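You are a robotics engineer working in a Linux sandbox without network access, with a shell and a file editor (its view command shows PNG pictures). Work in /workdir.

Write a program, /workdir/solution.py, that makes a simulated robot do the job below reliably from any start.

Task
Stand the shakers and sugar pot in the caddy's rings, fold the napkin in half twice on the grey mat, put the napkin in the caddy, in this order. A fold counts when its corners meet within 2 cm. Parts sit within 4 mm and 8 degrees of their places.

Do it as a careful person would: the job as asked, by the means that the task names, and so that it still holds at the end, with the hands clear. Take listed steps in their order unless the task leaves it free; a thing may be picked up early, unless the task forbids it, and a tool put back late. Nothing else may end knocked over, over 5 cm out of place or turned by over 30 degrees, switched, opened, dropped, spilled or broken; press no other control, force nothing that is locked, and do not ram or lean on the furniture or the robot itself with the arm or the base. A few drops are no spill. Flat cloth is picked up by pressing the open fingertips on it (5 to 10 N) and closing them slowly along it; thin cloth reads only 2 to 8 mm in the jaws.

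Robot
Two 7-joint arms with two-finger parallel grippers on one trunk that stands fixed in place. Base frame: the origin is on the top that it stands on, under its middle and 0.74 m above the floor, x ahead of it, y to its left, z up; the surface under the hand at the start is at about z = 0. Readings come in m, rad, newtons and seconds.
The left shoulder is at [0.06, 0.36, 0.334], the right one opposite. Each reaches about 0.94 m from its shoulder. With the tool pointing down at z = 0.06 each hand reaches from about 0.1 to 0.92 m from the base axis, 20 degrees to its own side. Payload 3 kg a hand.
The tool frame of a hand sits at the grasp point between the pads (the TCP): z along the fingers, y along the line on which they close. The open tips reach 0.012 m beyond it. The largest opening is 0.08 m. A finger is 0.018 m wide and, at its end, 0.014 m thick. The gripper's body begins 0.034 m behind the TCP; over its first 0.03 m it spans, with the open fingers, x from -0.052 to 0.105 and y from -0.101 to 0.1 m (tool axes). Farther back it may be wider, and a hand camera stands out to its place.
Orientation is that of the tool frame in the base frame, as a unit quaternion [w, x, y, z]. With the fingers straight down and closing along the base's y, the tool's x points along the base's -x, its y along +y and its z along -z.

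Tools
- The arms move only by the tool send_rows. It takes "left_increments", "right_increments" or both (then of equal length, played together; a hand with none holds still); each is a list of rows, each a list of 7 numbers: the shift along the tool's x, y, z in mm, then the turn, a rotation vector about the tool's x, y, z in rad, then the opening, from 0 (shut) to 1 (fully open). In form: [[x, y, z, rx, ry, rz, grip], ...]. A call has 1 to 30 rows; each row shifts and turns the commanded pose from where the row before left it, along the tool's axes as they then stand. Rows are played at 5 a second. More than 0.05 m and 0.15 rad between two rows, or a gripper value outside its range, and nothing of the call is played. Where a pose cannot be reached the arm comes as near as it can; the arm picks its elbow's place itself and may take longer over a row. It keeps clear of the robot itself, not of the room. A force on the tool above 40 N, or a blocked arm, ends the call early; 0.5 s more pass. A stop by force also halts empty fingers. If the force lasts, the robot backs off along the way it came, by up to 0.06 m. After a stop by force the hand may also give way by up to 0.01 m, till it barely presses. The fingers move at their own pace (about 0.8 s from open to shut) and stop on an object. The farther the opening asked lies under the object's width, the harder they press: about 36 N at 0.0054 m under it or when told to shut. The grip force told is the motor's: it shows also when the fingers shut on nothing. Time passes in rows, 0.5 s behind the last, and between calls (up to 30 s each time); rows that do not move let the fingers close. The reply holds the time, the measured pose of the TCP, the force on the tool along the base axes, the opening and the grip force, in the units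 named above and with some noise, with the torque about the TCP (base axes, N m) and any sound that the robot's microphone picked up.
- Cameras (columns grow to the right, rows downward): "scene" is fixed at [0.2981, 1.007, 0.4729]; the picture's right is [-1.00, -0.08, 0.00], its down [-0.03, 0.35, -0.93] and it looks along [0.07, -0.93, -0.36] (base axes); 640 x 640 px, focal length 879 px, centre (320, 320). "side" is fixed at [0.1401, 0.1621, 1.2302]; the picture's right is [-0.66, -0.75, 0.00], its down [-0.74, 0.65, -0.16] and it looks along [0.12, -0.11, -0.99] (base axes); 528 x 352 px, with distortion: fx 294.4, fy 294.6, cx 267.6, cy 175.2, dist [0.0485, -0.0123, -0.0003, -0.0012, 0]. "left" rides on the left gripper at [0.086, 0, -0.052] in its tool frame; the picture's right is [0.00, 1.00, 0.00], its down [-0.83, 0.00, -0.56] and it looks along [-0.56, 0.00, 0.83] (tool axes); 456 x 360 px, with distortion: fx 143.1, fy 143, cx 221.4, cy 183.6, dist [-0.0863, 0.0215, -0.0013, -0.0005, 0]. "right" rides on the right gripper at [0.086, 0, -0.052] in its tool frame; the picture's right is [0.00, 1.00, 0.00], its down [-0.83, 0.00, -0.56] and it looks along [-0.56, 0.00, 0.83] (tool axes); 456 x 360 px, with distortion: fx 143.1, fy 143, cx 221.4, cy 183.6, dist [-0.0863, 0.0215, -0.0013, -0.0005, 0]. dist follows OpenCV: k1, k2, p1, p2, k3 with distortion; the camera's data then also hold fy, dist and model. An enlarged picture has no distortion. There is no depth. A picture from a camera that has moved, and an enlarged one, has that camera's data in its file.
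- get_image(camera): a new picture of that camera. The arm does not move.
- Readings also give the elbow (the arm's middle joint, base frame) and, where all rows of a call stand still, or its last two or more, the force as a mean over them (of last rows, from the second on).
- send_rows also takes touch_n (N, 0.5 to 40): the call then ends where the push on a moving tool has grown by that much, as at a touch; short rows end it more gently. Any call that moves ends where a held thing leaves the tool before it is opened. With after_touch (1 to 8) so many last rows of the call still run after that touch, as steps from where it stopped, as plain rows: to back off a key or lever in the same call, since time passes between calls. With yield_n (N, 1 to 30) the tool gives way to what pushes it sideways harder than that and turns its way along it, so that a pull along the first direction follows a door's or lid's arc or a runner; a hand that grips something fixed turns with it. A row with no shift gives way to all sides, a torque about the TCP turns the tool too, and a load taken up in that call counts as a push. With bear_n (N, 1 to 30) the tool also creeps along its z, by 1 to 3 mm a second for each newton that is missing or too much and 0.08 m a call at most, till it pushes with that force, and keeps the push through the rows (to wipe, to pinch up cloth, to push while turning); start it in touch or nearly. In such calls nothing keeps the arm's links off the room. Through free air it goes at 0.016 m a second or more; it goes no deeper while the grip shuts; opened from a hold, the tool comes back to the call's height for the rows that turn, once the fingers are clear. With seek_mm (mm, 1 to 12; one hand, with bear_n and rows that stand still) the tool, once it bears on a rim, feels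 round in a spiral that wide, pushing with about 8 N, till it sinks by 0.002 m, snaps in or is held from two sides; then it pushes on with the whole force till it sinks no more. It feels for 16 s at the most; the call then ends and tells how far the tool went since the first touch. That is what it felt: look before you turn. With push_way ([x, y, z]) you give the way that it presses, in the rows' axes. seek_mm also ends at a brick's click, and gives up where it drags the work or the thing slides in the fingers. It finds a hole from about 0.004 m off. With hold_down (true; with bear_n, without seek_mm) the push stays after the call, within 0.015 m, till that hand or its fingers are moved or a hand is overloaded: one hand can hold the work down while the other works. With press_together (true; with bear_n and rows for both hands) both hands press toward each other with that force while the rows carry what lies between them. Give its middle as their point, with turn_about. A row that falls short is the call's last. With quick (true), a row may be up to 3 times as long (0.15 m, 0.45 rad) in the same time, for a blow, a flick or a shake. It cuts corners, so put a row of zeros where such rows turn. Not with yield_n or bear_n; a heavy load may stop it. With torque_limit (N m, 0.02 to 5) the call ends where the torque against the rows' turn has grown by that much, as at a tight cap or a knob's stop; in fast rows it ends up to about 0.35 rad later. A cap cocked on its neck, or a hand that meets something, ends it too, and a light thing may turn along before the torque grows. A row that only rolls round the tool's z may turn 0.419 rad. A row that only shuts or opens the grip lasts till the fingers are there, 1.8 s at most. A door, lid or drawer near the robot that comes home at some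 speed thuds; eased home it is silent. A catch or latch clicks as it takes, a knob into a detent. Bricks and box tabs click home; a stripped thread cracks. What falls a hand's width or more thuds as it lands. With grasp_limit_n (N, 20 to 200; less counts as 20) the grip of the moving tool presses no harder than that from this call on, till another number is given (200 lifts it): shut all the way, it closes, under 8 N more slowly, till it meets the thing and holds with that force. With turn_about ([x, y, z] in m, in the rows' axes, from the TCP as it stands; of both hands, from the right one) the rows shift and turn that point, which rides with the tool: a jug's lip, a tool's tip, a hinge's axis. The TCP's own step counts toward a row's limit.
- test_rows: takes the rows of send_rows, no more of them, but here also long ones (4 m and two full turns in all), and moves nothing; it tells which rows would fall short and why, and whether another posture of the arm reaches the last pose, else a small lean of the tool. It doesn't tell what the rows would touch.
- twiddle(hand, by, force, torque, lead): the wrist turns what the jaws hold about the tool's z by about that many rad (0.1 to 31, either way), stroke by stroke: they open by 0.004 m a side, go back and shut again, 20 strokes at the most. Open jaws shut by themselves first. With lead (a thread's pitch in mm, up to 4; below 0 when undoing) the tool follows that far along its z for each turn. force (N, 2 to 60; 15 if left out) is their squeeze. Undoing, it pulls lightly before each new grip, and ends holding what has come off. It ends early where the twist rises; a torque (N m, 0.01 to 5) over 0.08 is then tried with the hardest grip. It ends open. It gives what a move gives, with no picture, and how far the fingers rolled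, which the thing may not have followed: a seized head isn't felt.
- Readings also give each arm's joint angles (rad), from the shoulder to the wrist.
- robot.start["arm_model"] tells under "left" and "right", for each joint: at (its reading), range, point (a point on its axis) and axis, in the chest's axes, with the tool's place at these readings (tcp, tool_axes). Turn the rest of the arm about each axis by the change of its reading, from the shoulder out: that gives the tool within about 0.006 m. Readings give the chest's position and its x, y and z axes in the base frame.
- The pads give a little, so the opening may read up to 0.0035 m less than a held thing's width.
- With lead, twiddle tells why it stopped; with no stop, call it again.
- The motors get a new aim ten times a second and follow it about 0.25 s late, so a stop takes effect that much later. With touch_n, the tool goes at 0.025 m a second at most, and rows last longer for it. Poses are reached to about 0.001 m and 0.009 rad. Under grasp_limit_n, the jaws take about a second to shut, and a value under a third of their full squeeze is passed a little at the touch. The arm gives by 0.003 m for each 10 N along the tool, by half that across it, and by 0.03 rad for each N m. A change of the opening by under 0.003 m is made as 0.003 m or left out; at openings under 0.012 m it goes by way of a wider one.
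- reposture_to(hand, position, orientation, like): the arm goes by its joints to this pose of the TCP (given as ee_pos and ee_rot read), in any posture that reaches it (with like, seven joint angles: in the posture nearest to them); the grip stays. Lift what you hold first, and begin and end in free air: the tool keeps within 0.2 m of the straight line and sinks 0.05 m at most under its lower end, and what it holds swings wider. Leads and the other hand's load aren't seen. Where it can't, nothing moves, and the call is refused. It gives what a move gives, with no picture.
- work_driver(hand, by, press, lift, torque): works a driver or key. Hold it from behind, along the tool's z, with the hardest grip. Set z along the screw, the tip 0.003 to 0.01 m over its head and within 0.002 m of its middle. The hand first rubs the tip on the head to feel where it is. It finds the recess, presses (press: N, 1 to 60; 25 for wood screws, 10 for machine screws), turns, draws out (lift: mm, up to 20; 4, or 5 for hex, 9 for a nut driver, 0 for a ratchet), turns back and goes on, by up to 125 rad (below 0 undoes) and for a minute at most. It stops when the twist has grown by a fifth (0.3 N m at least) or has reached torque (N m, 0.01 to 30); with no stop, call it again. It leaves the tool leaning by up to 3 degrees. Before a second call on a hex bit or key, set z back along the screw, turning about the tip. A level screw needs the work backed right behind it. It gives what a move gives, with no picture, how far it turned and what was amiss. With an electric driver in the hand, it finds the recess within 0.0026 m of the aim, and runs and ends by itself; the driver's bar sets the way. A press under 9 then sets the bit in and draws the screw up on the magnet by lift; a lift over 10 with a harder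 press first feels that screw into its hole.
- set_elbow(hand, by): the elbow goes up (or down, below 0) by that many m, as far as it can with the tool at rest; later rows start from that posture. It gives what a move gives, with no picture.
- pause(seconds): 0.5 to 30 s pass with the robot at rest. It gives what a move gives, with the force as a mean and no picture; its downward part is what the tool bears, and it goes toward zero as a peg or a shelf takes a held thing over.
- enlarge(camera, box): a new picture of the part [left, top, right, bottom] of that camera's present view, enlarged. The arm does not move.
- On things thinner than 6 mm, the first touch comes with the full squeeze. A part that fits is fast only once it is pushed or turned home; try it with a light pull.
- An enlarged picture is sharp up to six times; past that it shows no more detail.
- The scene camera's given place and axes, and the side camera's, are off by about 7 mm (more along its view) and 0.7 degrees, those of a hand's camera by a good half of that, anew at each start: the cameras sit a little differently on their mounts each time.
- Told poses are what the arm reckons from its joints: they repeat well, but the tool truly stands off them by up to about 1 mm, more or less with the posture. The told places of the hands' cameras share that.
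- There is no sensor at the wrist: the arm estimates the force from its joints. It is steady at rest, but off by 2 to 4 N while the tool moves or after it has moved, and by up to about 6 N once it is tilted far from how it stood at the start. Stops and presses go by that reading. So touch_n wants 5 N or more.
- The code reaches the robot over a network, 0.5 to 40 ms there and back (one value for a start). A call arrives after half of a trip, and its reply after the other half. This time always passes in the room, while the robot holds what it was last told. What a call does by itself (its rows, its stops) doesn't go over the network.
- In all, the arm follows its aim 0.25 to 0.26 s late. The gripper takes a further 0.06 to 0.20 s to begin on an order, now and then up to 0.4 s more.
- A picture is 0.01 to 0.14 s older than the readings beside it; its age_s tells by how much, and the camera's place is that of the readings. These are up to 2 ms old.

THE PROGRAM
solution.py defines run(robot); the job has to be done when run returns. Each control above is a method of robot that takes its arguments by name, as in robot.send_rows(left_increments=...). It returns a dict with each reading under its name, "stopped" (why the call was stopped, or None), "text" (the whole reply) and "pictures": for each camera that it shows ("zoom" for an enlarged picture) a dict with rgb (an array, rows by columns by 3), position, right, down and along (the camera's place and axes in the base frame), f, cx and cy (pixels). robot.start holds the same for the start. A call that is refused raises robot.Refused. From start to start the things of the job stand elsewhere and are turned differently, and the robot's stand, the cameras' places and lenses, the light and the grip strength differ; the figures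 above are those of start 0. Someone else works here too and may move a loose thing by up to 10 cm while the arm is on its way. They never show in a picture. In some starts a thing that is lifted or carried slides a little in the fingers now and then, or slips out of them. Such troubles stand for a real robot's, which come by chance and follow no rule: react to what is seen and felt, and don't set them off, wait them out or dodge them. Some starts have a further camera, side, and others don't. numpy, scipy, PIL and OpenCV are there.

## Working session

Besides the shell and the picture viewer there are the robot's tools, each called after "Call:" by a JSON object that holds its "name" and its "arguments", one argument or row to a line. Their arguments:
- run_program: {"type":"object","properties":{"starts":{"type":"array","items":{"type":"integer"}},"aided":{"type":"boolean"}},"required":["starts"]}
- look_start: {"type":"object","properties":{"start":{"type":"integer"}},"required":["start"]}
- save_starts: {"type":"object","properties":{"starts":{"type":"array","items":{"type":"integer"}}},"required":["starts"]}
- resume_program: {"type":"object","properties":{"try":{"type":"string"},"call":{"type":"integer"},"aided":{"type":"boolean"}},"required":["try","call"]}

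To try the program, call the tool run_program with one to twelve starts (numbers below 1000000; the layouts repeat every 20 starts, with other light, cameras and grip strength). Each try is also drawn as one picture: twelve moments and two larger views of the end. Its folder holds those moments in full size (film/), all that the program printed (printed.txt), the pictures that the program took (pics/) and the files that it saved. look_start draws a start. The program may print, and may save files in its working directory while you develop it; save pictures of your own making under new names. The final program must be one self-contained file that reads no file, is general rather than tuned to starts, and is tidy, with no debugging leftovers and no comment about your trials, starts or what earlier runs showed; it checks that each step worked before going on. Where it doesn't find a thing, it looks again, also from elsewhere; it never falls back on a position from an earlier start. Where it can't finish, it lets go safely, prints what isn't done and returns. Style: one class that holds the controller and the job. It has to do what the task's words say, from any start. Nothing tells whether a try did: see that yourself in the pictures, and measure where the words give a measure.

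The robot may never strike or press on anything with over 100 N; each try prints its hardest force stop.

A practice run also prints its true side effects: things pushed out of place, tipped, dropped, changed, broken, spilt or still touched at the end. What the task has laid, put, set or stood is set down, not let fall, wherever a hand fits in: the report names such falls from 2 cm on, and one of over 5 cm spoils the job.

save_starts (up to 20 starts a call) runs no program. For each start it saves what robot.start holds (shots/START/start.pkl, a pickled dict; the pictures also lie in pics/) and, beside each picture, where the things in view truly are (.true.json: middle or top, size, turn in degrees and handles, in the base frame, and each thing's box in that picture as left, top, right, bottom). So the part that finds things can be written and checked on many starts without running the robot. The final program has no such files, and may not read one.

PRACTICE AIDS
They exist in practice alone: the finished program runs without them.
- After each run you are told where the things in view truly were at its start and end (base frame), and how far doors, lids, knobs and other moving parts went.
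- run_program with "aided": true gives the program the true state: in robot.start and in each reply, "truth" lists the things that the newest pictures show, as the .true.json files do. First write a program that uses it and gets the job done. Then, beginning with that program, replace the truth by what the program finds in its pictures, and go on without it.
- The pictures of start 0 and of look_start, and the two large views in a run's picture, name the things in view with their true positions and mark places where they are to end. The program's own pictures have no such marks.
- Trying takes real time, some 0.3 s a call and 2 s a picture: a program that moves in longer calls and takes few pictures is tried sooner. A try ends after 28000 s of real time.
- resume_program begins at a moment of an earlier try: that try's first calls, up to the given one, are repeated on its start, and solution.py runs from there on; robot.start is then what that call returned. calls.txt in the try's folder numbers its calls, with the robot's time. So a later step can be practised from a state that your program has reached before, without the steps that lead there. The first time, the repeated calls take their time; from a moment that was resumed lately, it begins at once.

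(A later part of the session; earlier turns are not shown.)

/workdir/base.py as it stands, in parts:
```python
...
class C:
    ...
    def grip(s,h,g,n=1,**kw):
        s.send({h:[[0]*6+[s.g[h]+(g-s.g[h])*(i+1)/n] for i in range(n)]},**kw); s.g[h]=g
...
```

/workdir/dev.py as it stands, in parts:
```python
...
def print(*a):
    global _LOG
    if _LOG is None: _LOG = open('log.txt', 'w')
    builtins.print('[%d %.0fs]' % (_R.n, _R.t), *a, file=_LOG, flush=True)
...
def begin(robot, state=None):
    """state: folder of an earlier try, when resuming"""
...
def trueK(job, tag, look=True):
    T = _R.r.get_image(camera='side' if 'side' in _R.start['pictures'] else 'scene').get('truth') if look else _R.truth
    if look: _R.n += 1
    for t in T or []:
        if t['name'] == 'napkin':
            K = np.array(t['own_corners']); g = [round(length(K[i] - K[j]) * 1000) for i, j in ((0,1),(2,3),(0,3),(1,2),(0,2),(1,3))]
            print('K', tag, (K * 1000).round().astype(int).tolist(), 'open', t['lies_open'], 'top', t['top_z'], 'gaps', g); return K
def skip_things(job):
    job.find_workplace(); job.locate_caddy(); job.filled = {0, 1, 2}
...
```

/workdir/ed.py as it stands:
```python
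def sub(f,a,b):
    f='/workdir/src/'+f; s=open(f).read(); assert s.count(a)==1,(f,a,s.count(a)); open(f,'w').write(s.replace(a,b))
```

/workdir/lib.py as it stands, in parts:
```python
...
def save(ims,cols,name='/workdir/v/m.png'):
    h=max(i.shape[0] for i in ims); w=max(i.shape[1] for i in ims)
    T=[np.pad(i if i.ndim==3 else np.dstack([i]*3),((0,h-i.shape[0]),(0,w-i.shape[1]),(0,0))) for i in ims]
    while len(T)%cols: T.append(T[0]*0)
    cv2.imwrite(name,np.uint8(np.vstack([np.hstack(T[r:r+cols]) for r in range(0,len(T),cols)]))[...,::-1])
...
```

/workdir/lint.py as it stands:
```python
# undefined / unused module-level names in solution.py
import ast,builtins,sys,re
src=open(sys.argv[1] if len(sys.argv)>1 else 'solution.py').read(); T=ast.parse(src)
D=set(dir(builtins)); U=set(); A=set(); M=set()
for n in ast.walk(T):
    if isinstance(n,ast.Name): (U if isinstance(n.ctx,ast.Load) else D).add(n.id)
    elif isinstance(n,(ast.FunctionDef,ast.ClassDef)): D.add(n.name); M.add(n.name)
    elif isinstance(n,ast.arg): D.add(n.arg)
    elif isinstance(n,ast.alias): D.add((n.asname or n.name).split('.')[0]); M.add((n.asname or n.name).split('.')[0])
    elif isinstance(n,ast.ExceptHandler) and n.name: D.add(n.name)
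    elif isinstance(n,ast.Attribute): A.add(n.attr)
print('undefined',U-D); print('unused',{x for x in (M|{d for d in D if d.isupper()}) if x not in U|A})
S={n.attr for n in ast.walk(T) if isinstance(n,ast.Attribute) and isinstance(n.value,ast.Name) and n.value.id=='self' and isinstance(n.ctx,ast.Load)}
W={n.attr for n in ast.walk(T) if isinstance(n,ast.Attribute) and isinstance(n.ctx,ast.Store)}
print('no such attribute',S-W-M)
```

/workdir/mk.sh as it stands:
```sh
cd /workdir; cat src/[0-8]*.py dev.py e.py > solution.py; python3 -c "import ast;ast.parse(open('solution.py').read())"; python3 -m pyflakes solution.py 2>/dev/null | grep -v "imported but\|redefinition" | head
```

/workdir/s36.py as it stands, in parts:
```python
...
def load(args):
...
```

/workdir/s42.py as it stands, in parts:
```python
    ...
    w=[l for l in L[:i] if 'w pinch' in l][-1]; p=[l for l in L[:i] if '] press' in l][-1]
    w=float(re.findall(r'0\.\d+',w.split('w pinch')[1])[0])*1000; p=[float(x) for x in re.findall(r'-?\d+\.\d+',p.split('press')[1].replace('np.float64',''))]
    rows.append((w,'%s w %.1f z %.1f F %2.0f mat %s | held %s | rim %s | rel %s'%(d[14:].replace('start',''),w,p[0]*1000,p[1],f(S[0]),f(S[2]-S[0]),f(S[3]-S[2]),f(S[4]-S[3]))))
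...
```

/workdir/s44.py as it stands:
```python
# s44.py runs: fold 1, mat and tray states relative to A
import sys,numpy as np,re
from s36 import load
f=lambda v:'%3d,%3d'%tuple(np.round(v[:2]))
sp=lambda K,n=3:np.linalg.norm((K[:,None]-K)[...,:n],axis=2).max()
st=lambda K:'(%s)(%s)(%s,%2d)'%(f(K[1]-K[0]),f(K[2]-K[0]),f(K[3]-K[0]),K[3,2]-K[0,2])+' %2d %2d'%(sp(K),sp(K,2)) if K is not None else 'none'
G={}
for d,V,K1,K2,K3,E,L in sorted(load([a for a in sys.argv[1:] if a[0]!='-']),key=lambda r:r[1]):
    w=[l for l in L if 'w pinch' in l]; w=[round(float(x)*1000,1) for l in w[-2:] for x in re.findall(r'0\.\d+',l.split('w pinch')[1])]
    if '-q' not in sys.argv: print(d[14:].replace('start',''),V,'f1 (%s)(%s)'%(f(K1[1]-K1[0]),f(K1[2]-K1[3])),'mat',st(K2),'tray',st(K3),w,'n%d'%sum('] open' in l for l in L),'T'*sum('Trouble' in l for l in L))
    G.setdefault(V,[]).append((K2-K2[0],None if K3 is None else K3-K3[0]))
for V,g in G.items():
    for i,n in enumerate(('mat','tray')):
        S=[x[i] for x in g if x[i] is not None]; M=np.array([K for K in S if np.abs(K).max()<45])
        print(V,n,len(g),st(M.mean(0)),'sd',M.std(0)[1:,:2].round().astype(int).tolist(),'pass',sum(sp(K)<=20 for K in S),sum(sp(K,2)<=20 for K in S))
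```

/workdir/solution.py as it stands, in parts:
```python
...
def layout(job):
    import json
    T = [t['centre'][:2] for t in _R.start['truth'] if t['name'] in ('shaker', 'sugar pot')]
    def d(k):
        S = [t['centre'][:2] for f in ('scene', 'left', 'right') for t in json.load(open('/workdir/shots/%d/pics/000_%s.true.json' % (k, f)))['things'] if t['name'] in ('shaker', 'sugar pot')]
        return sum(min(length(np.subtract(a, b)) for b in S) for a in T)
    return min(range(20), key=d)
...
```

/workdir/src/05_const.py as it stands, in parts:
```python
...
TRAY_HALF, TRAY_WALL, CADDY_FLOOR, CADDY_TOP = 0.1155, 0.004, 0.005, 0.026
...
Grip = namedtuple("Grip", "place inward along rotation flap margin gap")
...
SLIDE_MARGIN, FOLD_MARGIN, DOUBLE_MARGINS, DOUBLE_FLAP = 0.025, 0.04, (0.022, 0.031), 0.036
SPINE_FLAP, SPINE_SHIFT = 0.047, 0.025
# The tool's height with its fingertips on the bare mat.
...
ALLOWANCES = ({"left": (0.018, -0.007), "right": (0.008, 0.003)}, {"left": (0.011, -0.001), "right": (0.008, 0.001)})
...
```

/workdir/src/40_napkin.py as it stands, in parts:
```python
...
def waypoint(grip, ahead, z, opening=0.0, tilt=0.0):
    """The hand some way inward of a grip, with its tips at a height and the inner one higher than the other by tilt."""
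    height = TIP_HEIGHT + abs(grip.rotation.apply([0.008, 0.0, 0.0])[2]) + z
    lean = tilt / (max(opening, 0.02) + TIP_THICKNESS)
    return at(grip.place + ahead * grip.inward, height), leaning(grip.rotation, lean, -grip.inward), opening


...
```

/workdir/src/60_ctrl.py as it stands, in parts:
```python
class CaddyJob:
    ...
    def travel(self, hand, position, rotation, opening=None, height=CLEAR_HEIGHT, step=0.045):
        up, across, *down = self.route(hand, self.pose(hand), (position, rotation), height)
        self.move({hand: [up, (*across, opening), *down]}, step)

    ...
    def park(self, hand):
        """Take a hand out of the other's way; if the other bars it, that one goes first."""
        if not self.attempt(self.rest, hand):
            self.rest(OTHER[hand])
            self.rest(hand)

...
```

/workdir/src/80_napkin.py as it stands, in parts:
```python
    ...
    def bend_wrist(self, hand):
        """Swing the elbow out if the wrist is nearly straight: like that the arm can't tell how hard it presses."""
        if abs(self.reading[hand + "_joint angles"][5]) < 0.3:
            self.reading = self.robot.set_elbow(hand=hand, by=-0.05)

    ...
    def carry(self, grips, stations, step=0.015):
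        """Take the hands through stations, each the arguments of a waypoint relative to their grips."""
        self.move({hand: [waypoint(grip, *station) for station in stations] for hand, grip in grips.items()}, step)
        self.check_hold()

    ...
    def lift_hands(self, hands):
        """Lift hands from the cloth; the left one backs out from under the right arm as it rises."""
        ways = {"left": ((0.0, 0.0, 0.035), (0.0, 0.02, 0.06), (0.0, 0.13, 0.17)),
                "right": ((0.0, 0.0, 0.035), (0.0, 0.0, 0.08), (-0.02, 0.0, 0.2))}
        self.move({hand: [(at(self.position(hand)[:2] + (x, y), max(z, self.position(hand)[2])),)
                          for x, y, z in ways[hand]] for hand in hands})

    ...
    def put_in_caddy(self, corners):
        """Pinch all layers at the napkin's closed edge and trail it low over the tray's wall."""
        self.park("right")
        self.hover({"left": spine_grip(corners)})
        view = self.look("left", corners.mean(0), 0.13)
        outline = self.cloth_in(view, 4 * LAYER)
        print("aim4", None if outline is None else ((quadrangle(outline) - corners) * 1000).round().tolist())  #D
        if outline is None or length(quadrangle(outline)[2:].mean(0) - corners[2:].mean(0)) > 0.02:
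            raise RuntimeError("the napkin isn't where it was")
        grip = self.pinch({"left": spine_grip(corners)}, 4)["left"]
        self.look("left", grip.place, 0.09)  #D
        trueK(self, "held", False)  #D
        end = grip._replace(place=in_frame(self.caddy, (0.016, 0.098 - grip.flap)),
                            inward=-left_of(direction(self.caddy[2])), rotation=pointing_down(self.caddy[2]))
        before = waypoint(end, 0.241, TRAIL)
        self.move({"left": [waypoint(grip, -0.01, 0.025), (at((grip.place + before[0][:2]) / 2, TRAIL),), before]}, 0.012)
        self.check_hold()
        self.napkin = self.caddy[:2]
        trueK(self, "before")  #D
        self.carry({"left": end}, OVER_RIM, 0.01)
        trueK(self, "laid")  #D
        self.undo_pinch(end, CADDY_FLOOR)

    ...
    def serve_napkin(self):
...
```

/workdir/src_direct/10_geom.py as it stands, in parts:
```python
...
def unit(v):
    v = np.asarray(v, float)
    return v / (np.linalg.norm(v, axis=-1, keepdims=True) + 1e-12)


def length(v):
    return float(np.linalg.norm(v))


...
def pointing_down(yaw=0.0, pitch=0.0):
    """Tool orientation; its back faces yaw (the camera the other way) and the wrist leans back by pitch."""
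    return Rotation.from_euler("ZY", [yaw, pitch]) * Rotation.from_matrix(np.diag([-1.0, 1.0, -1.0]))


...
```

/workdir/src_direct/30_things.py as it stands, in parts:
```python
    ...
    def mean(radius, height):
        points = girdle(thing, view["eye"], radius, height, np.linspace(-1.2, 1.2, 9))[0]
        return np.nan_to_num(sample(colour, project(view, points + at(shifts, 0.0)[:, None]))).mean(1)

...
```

View /workdir/v/m.png

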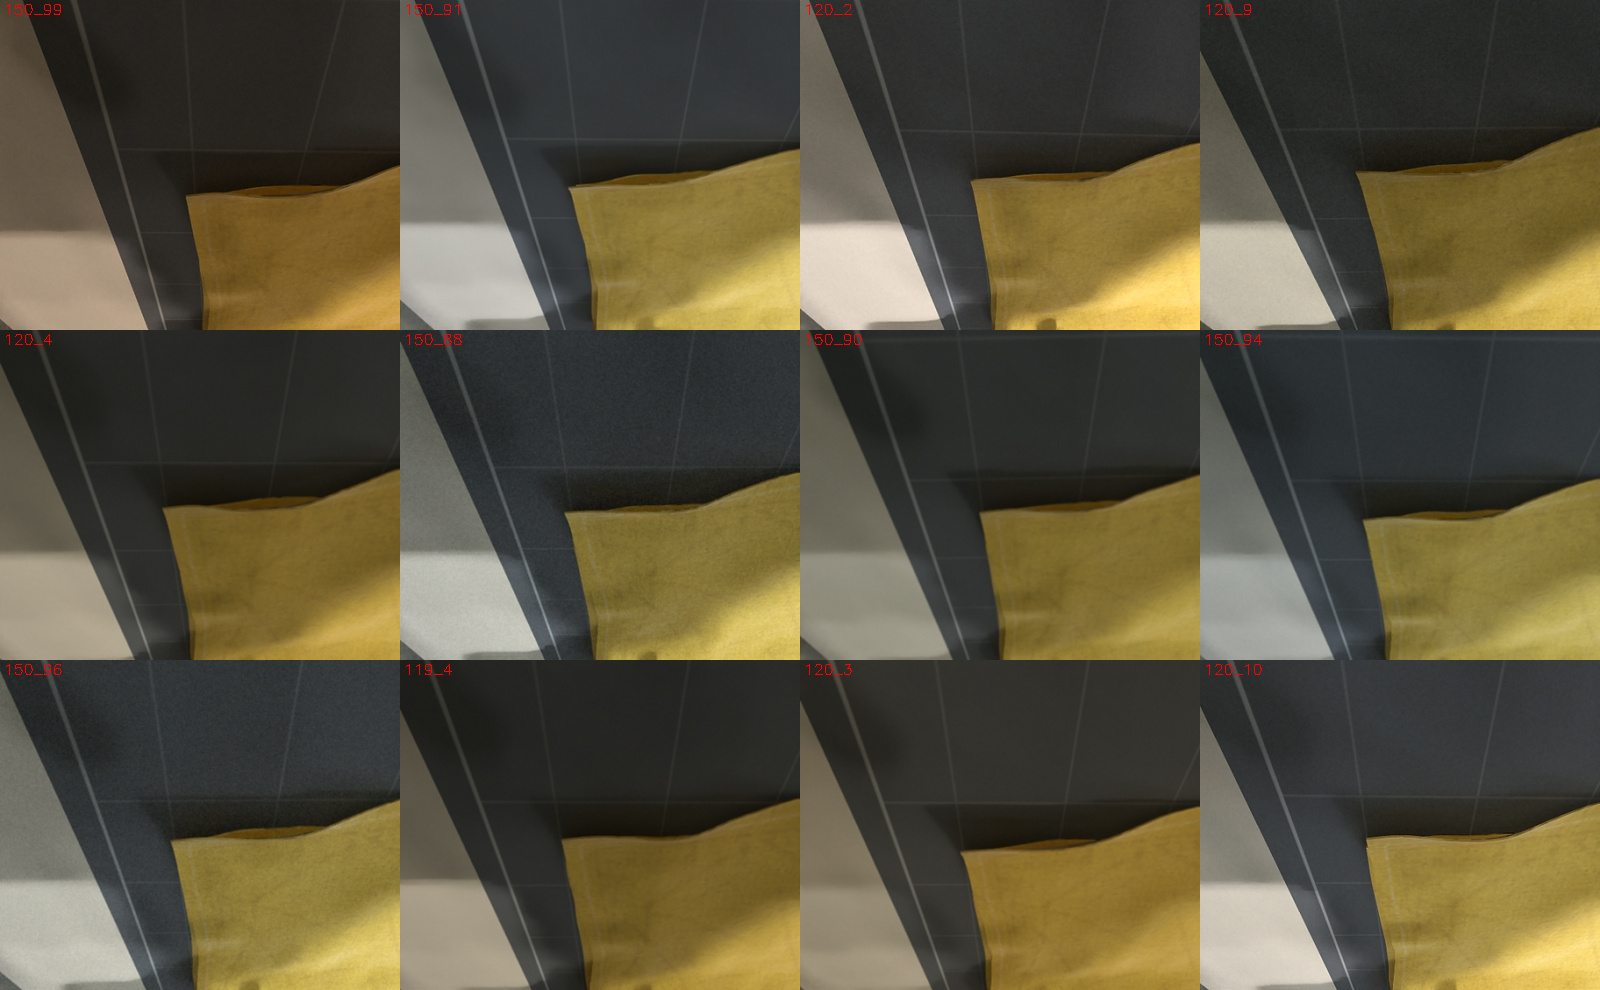

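```bash
cd /workdir; grep -n "DOUBLE_FLAP =\|PINCHES =" src_direct/05_const.py; cat > s55.py <<'E'
# s55.py runs: fold-2 right pinch: true flap and margin against the flap's height
import sys,re,numpy as np
from s36 import load
from scipy.spatial.distance import pdist
R=[]
for run in sys.argv[1:]:
    for d,V,K1,K2,K3,E,L in load([run]):
      try:
        i=[k for k,l in enumerate(L) if 'K seen2' in l][0]
        t=np.array(eval([l for l in L[:i] if '] tcp ' in l][-1].split('tcp ')[1]))[1]*1000
        w=eval([l for l in L[:i] if 'w pinch' in l][-1].split('w pinch')[1])[1]*1000
        pr=[l for l in L[:i] if '] press' in l]; pr=eval(pr[-1].split('press')[1].replace('np.float64',''))[-1] if pr else (0,0,0)
        tags=[t_ for t_,_ in E]; e=E[:tags.index('seen2')]
        h=[K for t_,K in e if t_=='held'][-1]; a=[K for t_,K in e if t_=='aimed'][-1]
        R.append([int(run),int(d.split('start')[1]),a[2,0]-t[0],a[3,0]-t[0],t[1]-a[2,1],t[1]-a[3,1],a[2,2],a[3,2],h[2,2],h[3,2],w,pr[0]*1000,pr[1],pdist(K2).max(),(K2[2]-K2[0])[0]])
      except Exception as x: pass
R=np.array(R); np.save('s55.npy',R); np.set_printoptions(linewidth=200,suppress=True)
print('run n flapC flapD mC mD zC zD hC hD w z F spread Cx | high')
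for r in np.unique(R[:,0]):
    g=R[R[:,0]==r]; print(int(r),len(g),np.median(g[:,2:],0).round(1),'high',(g[:,9]>19).sum())
E
python3 s55.py 111 119 120 121 122 123 124 125 126 131 132 133 135 136 137 138 139 140 141 142 143 144 146 147 148 149 150
```

```text
37:SLIDE_MARGIN, FOLD_MARGIN, DOUBLE_MARGINS, DOUBLE_FLAP = 0.025, 0.04, (0.022, 0.033), 0.044
42:PINCHES = {1: (0.0015, 0.0008), 2: (0.0014, 0.002), 4: (0.003, 0.0008)}
run n flapC flapD mC mD zC zD hC hD w z F spread Cx | high
111 4 [33.5 35.3 35.9 29.4 14.   9.  21.  15.   3.2 15.8  4.6 14.1 -5.5] high 0
119 11 [35.1 35.2 34.7 28.1 14.   8.  20.  14.   3.4 15.7  4.  14.1 -6. ] high 0
120 12 [35.4 34.  35.4 28.5 13.5  8.  19.5 13.5  3.5 15.7  4.7 15.8 -5.5] high 3
121 10 [33.8 35.3 36.  29.1 13.   7.5 21.  15.   3.3 15.6  4.3 14.8 -5.5] high 1
122 11 [35.1 35.1 36.6 26.6 13.   6.  22.  13.   3.6 15.8  4.4 18.8 -7. ] high 1
123 11 [34.7 34.7 36.4 27.8 13.   7.  21.  14.   3.6 15.8  4.9 20.7 -9. ] high 0
124 11 [36.8 35.5 34.3 28.1 13.   8.  23.  14.   3.2 15.8  4.9 18.5 -1. ] high 3
125 7 [ 22.5  36.9  28.   27.8   8.    1.   35.   15.    2.6  15.9   5.7  17.9 -12. ] high 2
126 11 [33.5 34.5 17.1 29.9  8.   1.  16.  12.   3.2 15.5  6.2 24.6 -6. ] high 2
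131 12 [33.  45.4 28.9 31.1  9.   1.  38.5 20.   2.9 15.8  5.6 17.4 -6.5] high 7
132 12 [32.8 45.5 29.  30.9  9.   1.  40.  12.   2.5 15.7  5.6 22.5 -3. ] high 1
133 12 [31.3 45.4 27.9 30.6  9.   1.  40.5 12.   2.7 15.6  5.8 21.9 -4.5] high 1
135 11 [32.8 45.4 31.9 30.4  9.   1.  39.  13.   2.8 15.7  4.9 18.8 -7. ] high 2
136 11 [32.5 45.5 29.5 30.4  8.   1.  39.  13.   2.8 15.7  5.1 20.2 -4. ] high 2
137 12 [32.2 44.8 31.7 29.6  8.   1.5 38.  12.5  2.7 15.6  4.8 19.9 -9. ] high 1
138 12 [ 33.4  45.4  29.1  29.8   8.    1.   38.5  12.    2.8  15.7   4.9  18.5 -10.5] high 3
139 10 [35.3 46.  30.4 27.8  8.5  1.  40.  12.5  2.6 15.7  4.2 24.9 -9. ] high 3
140 11 [ 34.7  46.7  28.   28.4   9.    1.   40.   12.    2.6  15.7   5.9  17.  -13. ] high 0
141 12 [33.7 45.5 32.2 31.1  9.   1.  40.5 12.   2.5 15.7  5.8 21.  -8.5] high 2
142 11 [ 34.6  46.   30.7  30.    8.    1.   37.   12.    2.6  15.6   4.6  20.1 -13. ] high 1
143 12 [ 32.6  46.2  30.9  31.    9.    1.   40.   12.5   2.6  15.6   4.6  20.6 -16. ] high 1
144 12 [34.1 45.1 35.5 32.  10.5  1.  37.  11.5  3.3 15.6  4.9 22.2 -2.5] high 0
146 12 [33.3 45.7 41.  39.1  9.   1.  35.  13.   3.8 15.6  4.7 30.6 -4.5] high 2
147 12 [ 33.   46.   30.2  30.6   9.    1.   40.   12.    2.8  15.6   5.6  19.8 -11.5] high 1
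148 12 [ 37.8  36.6  34.2  26.9  13.5   8.   22.   15.5   3.6  15.7   6.8  20.6 -12.5] high 3
149 12 [ 32.7  45.2  30.9  30.4   9.    1.   39.5  12.    2.7  15.6   6.4  21.6 -11.5] high 1
150 12 [34.3 33.9 36.6 31.3 14.   8.5 21.  14.   3.4 16.   5.2 14.9 -6. ] high 3
```

```bash
cd /workdir; python3 - <<'E'
import numpy as np
np.set_printoptions(linewidth=200,suppress=True)
R=np.load('s55.npy'); g=R[np.isin(R[:,0],[111,119,120,121,122,123,124,148,150])&(R[:,6]>9)]
hi=g[:,9]>19
print('run st flapC flapD mC mD zC zD hC hD w z F spread Cx')
print(g[hi].round(1)); print(len(g), 'normal mean',g[~hi].mean(0).round(1),'\nsd',g[~hi].std(0).round(1),'\nhigh mean',g[hi].mean(0).round(1))
for k,n in ((2,'flapC'),(3,'flapD'),(4,'mC'),(5,'mD'),(11,'z'),(12,'F')):
    q=np.quantile(g[:,k],[0,.25,.5,.75,1]); print(n,q.round(1),[int(hi[(g[:,k]>=a)&(g[:,k]<=b)].sum()) for a,b in zip(q,q[1:])])
E
python3 s44.py 121 122 123 124 | grep -v "^12"
```

```text
run st flapC flapD mC mD zC zD hC hD w z F spread Cx
[[120.    2.   35.5  33.5  35.1  30.1  14.    8.   30.   22.    3.5  15.9   4.7  25.1 -23. ]
 [120.    4.   36.   34.   34.7  28.7  14.    9.   25.   22.    2.7  16.1   5.7  16.3  -8. ]
 [120.    9.   36.6  35.6  36.4  31.4  12.    8.   37.   29.    3.3  15.9   4.7  31.6 -14. ]
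 [122.    2.   36.1  35.1  36.8  28.8  13.    6.   33.   20.    3.8  15.9   4.4  14.3 -10. ]
 [124.    0.   37.   34.   36.   29.   13.    7.   30.   20.    2.5  15.8   6.8  18.5  -5. ]
 [124.    2.   37.8  35.8  34.3  30.3  13.    9.   32.   20.    3.   15.9   6.9  16.6  -8. ]
 [124.   10.   36.3  33.3  28.   25.   11.    1.   26.   24.    3.   15.8   3.9  21.8  -5. ]
 [148.   64.   38.9  37.9  35.2  29.2  13.    8.   32.   22.    3.6  15.2   4.6  26.4 -22. ]
 [148.   71.   37.7  35.7  31.   25.   14.    8.   32.   21.    2.9  15.9   8.6  21.3 -18. ]
 [148.   75.   37.8  36.8  34.   28.   14.    7.   35.   21.    3.5  15.7   6.8  19.2 -17. ]
 [150.   91.   35.9  32.9  35.7  32.7  14.    9.   29.   21.    2.9  16.1   4.8  19.7  -9. ]
 [150.   93.   24.1  35.1  33.6  15.6  13.    3.   50.   30.    2.2  15.6   9.3  27.  -13. ]
 [150.   99.   34.3  33.3  36.1  32.1  14.    9.   32.   21.    2.7  16.1   7.6  26.2 -24. ]]
90 normal mean [127.   42.1  34.9  35.1  35.7  28.1  13.6   7.6  21.2  14.    3.7  15.7   4.7  16.4  -6.3] 
sd [12.1 48.8  1.8  1.4  1.7  2.4  1.3  1.5  3.5  1.6  0.7  0.2  1.8  3.6  4.8] 
high mean [134.5  40.2  35.7  34.8  34.4  28.1  13.2   7.1  32.5  22.5   3.   15.8   6.1  21.8 -13.5]
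flapC [24.1 33.6 35.1 36.4 40.4] [1, 1, 5, 6]
flapD [31.7 34.3 35.  35.9 38.4] [6, 0, 5, 2]
mC [28.  34.5 35.6 36.7 38.9] [5, 3, 4, 1]
mD [15.6 26.9 28.4 29.7 33.1] [3, 1, 4, 5]
z [15.2 15.6 15.8 15.9 16.4] [2, 4, 7, 8]
F [0.8 3.9 4.7 6.  9.5] [1, 4, 4, 6]
 mat 32 (  2,  5)( -6, -4)(  8, -1, 7) 14 14 sd [[2, 6], [6, 5], [6, 7]] pass 19 24
 tray 32 (  2,  6)( -3,  1)(  9,  2, 3) 12 12 sd [[2, 7], [9, 5], [12, 10]] pass 9 10
(0.045, 0.035, -0.35) mat 3 (  1,  6)(-12, -5)(  3,  0,12) 17 17 sd [[1, 0], [5, 0], [5, 3]] pass 2 2
(0.045, 0.035, -0.35) tray 3 (  0, 11)(-15,  2)( -5,  4, 6) 17 17 sd [[1, 2], [6, 3], [6, 1]] pass 1 1
(0.047, 0.015, 0) mat 4 (  2,  6)( -9, -2)(  6,  2,10) 16 15 sd [[1, 1], [3, 5], [2, 4]] pass 3 4
(0.047, 0.015, 0) tray 4 (  1, 11)(-12,  4)( -2, 10, 4) 14 14 sd [[1, 4], [5, 8], [12, 9]] pass 1 2
(0.047, 0.03, 0) mat 4 (  2,  5)( -6, -2)(  4,  5, 9) 13 12 sd [[0, 1], [2, 1], [2, 2]] pass 4 4
(0.047, 0.03, 0) tray 4 ( -5, 12)(-17,  6)( -9, 14, 5) 17 17 sd [[6, 3], [7, 4], [11, 6]] pass 1 1
```

```bash
cd /workdir; for f in src/10_geom.py src/40_napkin.py src/45_hand.py; do python3 fn.py $f astride waypoint pointing_down leaning shifted moved quadrangle is_folded corner_toward; done; python3 fn.py src/70_stand.py posts; python3 fn.py src/60_ctrl.py posts park; python3 fn.py dev.py trueK napK corners_true | head -30
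```

```text
def pointing_down(yaw=0.0, pitch=0.0):
    return Rotation.from_euler("ZY", [yaw, pitch]) * Rotation.from_matrix(np.diag([-1.0, 1.0, -1.0]))
def leaning(rot, angle, toward):
    return Rotation.from_rotvec(angle * at(left_of(unit(toward)), 0.0)) * rot
def corner_toward(outline, outward):
    tip = np.argmax(outline @ outward)
    legs = [outline[(tip + way * np.arange(14, 60)) % len(outline)] for way in (1, -1)]
    ways = [unit(leg[-15:].mean(0) - leg[:15].mean(0)) for leg in legs]
    if abs(ways[0] @ ways[1]) > 0.6:
        return outline[tip]
    reach = np.linalg.solve(np.array([ways[0], -ways[1]]).T, legs[1].mean(0) - legs[0].mean(0))[0]
    return legs[0].mean(0) + reach * ways[0]
def quadrangle(outline):
    angle = bounding_box(outline)[2]
    return np.array([corner_toward(outline, direction(angle + k * np.pi / 4)) for k in (-3, -1, 1, 3)])
def is_folded(outline, folds):
    corners = quadrangle(outline)
    excess = sides_of(corners) - NAPKIN * np.array([1 / folds, 0.5] * 2)
    return np.abs(excess).max() < 0.035 and abs(area_of(outline) / area_of(corners) - 1) < 0.15
def shifted(grip, inward=0.0, along=0.0):
    return grip._replace(place=grip.place + inward * grip.inward + along * grip.along)
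def moved(grips, shift):
    return {hand: grip._replace(place=grip.place + shift) for hand, grip in grips.items()}
def waypoint(grip, ahead, z, opening=0.0, tilt=0.0):
    height = TIP_HEIGHT + abs(grip.rotation.apply([0.008, 0.0, 0.0])[2]) + z
    lean = tilt / (max(opening, 0.02) + TIP_THICKNESS)
    return at(grip.place + ahead * grip.inward, height), leaning(grip.rotation, lean, -grip.inward), opening
def astride(grip, layers=1, part=1.0, z=0.0):
    press, tilt = PINCHES[layers]
    return waypoint(grip, -part * grip.gap / 2, z - press, part * grip.gap, tilt)
    def park(self, hand):
        if not self.attempt(self.rest, hand):
            self.rest(OTHER[hand])
            self.rest(hand)
def trueK(job, tag, look=True):
    T = _R.r.get_image(camera='side' if 'side' in _R.start['pictures'] else 'scene').get('truth') if look else _R.truth
    if look: _R.n += 1
    for t in T or []:
        if t['name'] == 'napkin':
            K = np.array(t['own_corners']); g = [round(length(K[i] - K[j]) * 1000) for i, j in ((0,1),(2,3),(0,3),(1,2),(0,2),(1,3))]
            print('K', tag, (K * 1000).round().astype(int).tolist(), 'open', t['lies_open'], 'top', t['top_z'], 'gaps', g); return KTraceback (most recent call last):
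  File "/workdir/fn.py", line 4, in <module>
    for n in sorted((n for n in ast.walk(ast.parse(src)) if isinstance(n,ast.FunctionDef)),key=lambda n:n.lineno):
                                         ~~~~~~~~~^^^^^
    return compile(source, filename, mode, flags,
                   _feature_version=feature_version, optimize=optimize)
  File "<unknown>", line 4
    def locate_caddy(self):
IndentationError: unexpected indent
```

```bash
cd /workdir
python3 - <<'E'
from ed import sub
sub('05_const.py','SPINE_FLAP, SPINE_SHIFT = 0.047, 0.025','SPINE_FLAP, SPINE_SHIFT = 0.047, 0.012')
sub('80_napkin.py','(0.016, 0.098 - grip.flap)','(SPINE_SHIFT + 0.001, 0.098 - grip.flap)')
E
grep -n "def variant\|def start_number\|VARIANT\|getcwd" dev.py | head; ls -t e*.py old_e* 2>/dev/null | head -3; grep -n "V = \|V=" -r e_*.py 2>/dev/null | head -3; grep -n "^def \|^class " dev.py
```

```text
67:def variant(first):
e.py
ed.py
e110.py
8:def print(*a):
12:def say(*a): builtins.print(*a)
13:class Proxy:
34:def begin(robot, state=None):
45:def keep(job):
47:def guarded(f):
53:def trueK(job, tag, look=True):
60:def skip_things(job):
62:def snap(job, point, half, cam='scene'):
66:def between(job): return (job.position('left') + job.position('right')) / 2
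67:def variant(first):
70:def layout(job):
77:def both(job, tag, grips):
80:def resumed(robot, folders):
```

```bash
cd /workdir; sed -n 67,76p dev.py; cat > e.py <<'E'
def tuck(job, corner, shift, floor, low=None):
    place = corner + [-0.001, 0.016]
    if low is not None: place = np.maximum(place, low - np.minimum(shift, 0))
    grip = Grip(place, unit(shift), None, pointing_down(np.pi, -0.22), 0.0, 0.0, 0.0)
    pressed, far = floor, length(shift)
    job.travel("right", *waypoint(grip, 0.0, 0.05), height=0.105)
    job.bend_wrist("right")
    job.carry({"right": grip}, [(0.0, pressed + z) for z in (0.03, 0.02, 0.012, 0.006, 0.002, 0.0, 0.0)], 0.02)
    f = job.reading['right_ft_force'].copy()
    job.carry({"right": grip}, [(part * far, pressed) for part in (0.25, 0.5, 0.75, 1.0, 1.0, 1.0)], 0.02)
    print('w tuck', (shift * 1000).round(), (np.array(place - corner) * 1000).round(), f, job.reading['right_ft_force']); trueK(job, 'tucking')
    job.carry({"right": grip}, [(far, pressed + z) for z in (0.003, 0.01, 0.03, 0.07)], 0.02)
    return trueK(job, 'tucked')
@guarded
def run(robot):
    global ALLOWANCES
    job = begin(robot); V = int(re.search(r'(\d+)\D*$', os.getcwd()).group(1)) % 2 if False else VAR(robot)
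    print('VAR', V)
    if V: ALLOWANCES = (ALLOWANCES[0], {"left": (0.014, -0.001), "right": (0.015, 0.001)})
    fold, square = job.fold_again, job.square_up
    def fold_again(corners):
        fold(corners); job.park('left'); K = trueK(job, 'folded')
        if V and K is not None and length(K[2] - K[0]) < 0.04:
            for _ in range(2):
                shift = K[0, :2] + [-0.003, 0.0] - K[2, :2]
                if length(shift) < 0.006: break
                K = tuck(job, K[2, :2], shift, -0.0002)
            job.lift_hands(['right'])
    def square_up(outline):
        square(outline); K = trueK(job, 'nudged')
        if K is not None and length(K[2] - K[0]) < 0.04:
            for _ in range(2):
                shift = K[0, :2] + [-0.002, 0.003] - K[2, :2]
                if length(shift) < 0.005: break
                K = tuck(job, K[2, :2], shift, CADDY_FLOOR + 0.0002, job.caddy[:2] + [-0.088, -0.093])
    job.fold_again, job.square_up = fold_again, square_up
    skip_things(job); job.serve_napkin()
E
cat e110.py | head -8
```

```text
def variant(first):
    import os
    return max(int(d[:3]) for d in os.listdir('/workdir/runs') if d[:3].isdigit() and os.path.exists('/workdir/runs/' + d + '/calls.txt')) + 1 - first
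def layout(job):
    import json
    T = [t['centre'][:2] for t in _R.start['truth'] if t['name'] in ('shaker', 'sugar pot')]
    def d(k):
        S = [t['centre'][:2] for f in ('scene', 'left', 'right') for t in json.load(open('/workdir/shots/%d/pics/000_%s.true.json' % (k, f)))['things'] if t['name'] in ('shaker', 'sugar pot')]
        return sum(min(length(np.subtract(a, b)) for b in S) for a in T)
    return min(range(20), key=d)
PICS = False; LAST = 2; WALL = 0
MID = ((.115, .10), (.085, .07), (.058, .043), (.036, .026), (.026, .022), (.016, .019), (.007, .015), (.001, .01))
BIAS1 = {"left": (.018, -.008), "right": (0.008, 0.004)}; BIAS2 = {"left": (.013, .001), "right": (.010, -.001)}
FOLD_MARGINS = (.04, .04); PIN = .0015; DOUBLE_FLAP = .036; DOUBLE_MARGINS = (.022, .031)
LANDING = {2: MID, 4: ARC + ROLL}
SPEED = .0045; SLIDE, DRAG_MARGIN = 1, .025
R1 = ((.06, .085, 0), (.015, .06, -.006), (-.02, .045, -.011), (-.022, .038, -.011), (-.012, .024, -.011), (-.004, .012, -.008), (0, .005, -.002), (0, 0, 0))
R2 = ((.06, .085, 0), (.015, .05, -.004), (-.012, .032, -.008), (-.014, .024, -.008), (-.007, .014, -.006), (-.002, .007, -.003), (0, .004, 0), (0, 0, 0))
```

```bash
cd /workdir; python3 - <<'E'
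s=open('e.py').read()
s=s.replace("V = int(re.search(r'(\\d+)\\D*$', os.getcwd()).group(1)) % 2 if False else VAR(robot)","V = layout(job) % 2")
open('e.py','w').write(s)
E
grep -n "V = " e.py; sh mk.sh && python3 -c "import ast;ast.parse(open('solution.py').read())" && python3 lint.py 2>&1 | tail -3
```

```text
17:    job = begin(robot); V = layout(job) % 2
undefined set()
unused {'do', 'snap', 'variant', 'time', 'between', '__getattr__', 'resumed', 'both', '__init__'}
no such attribute set()
```

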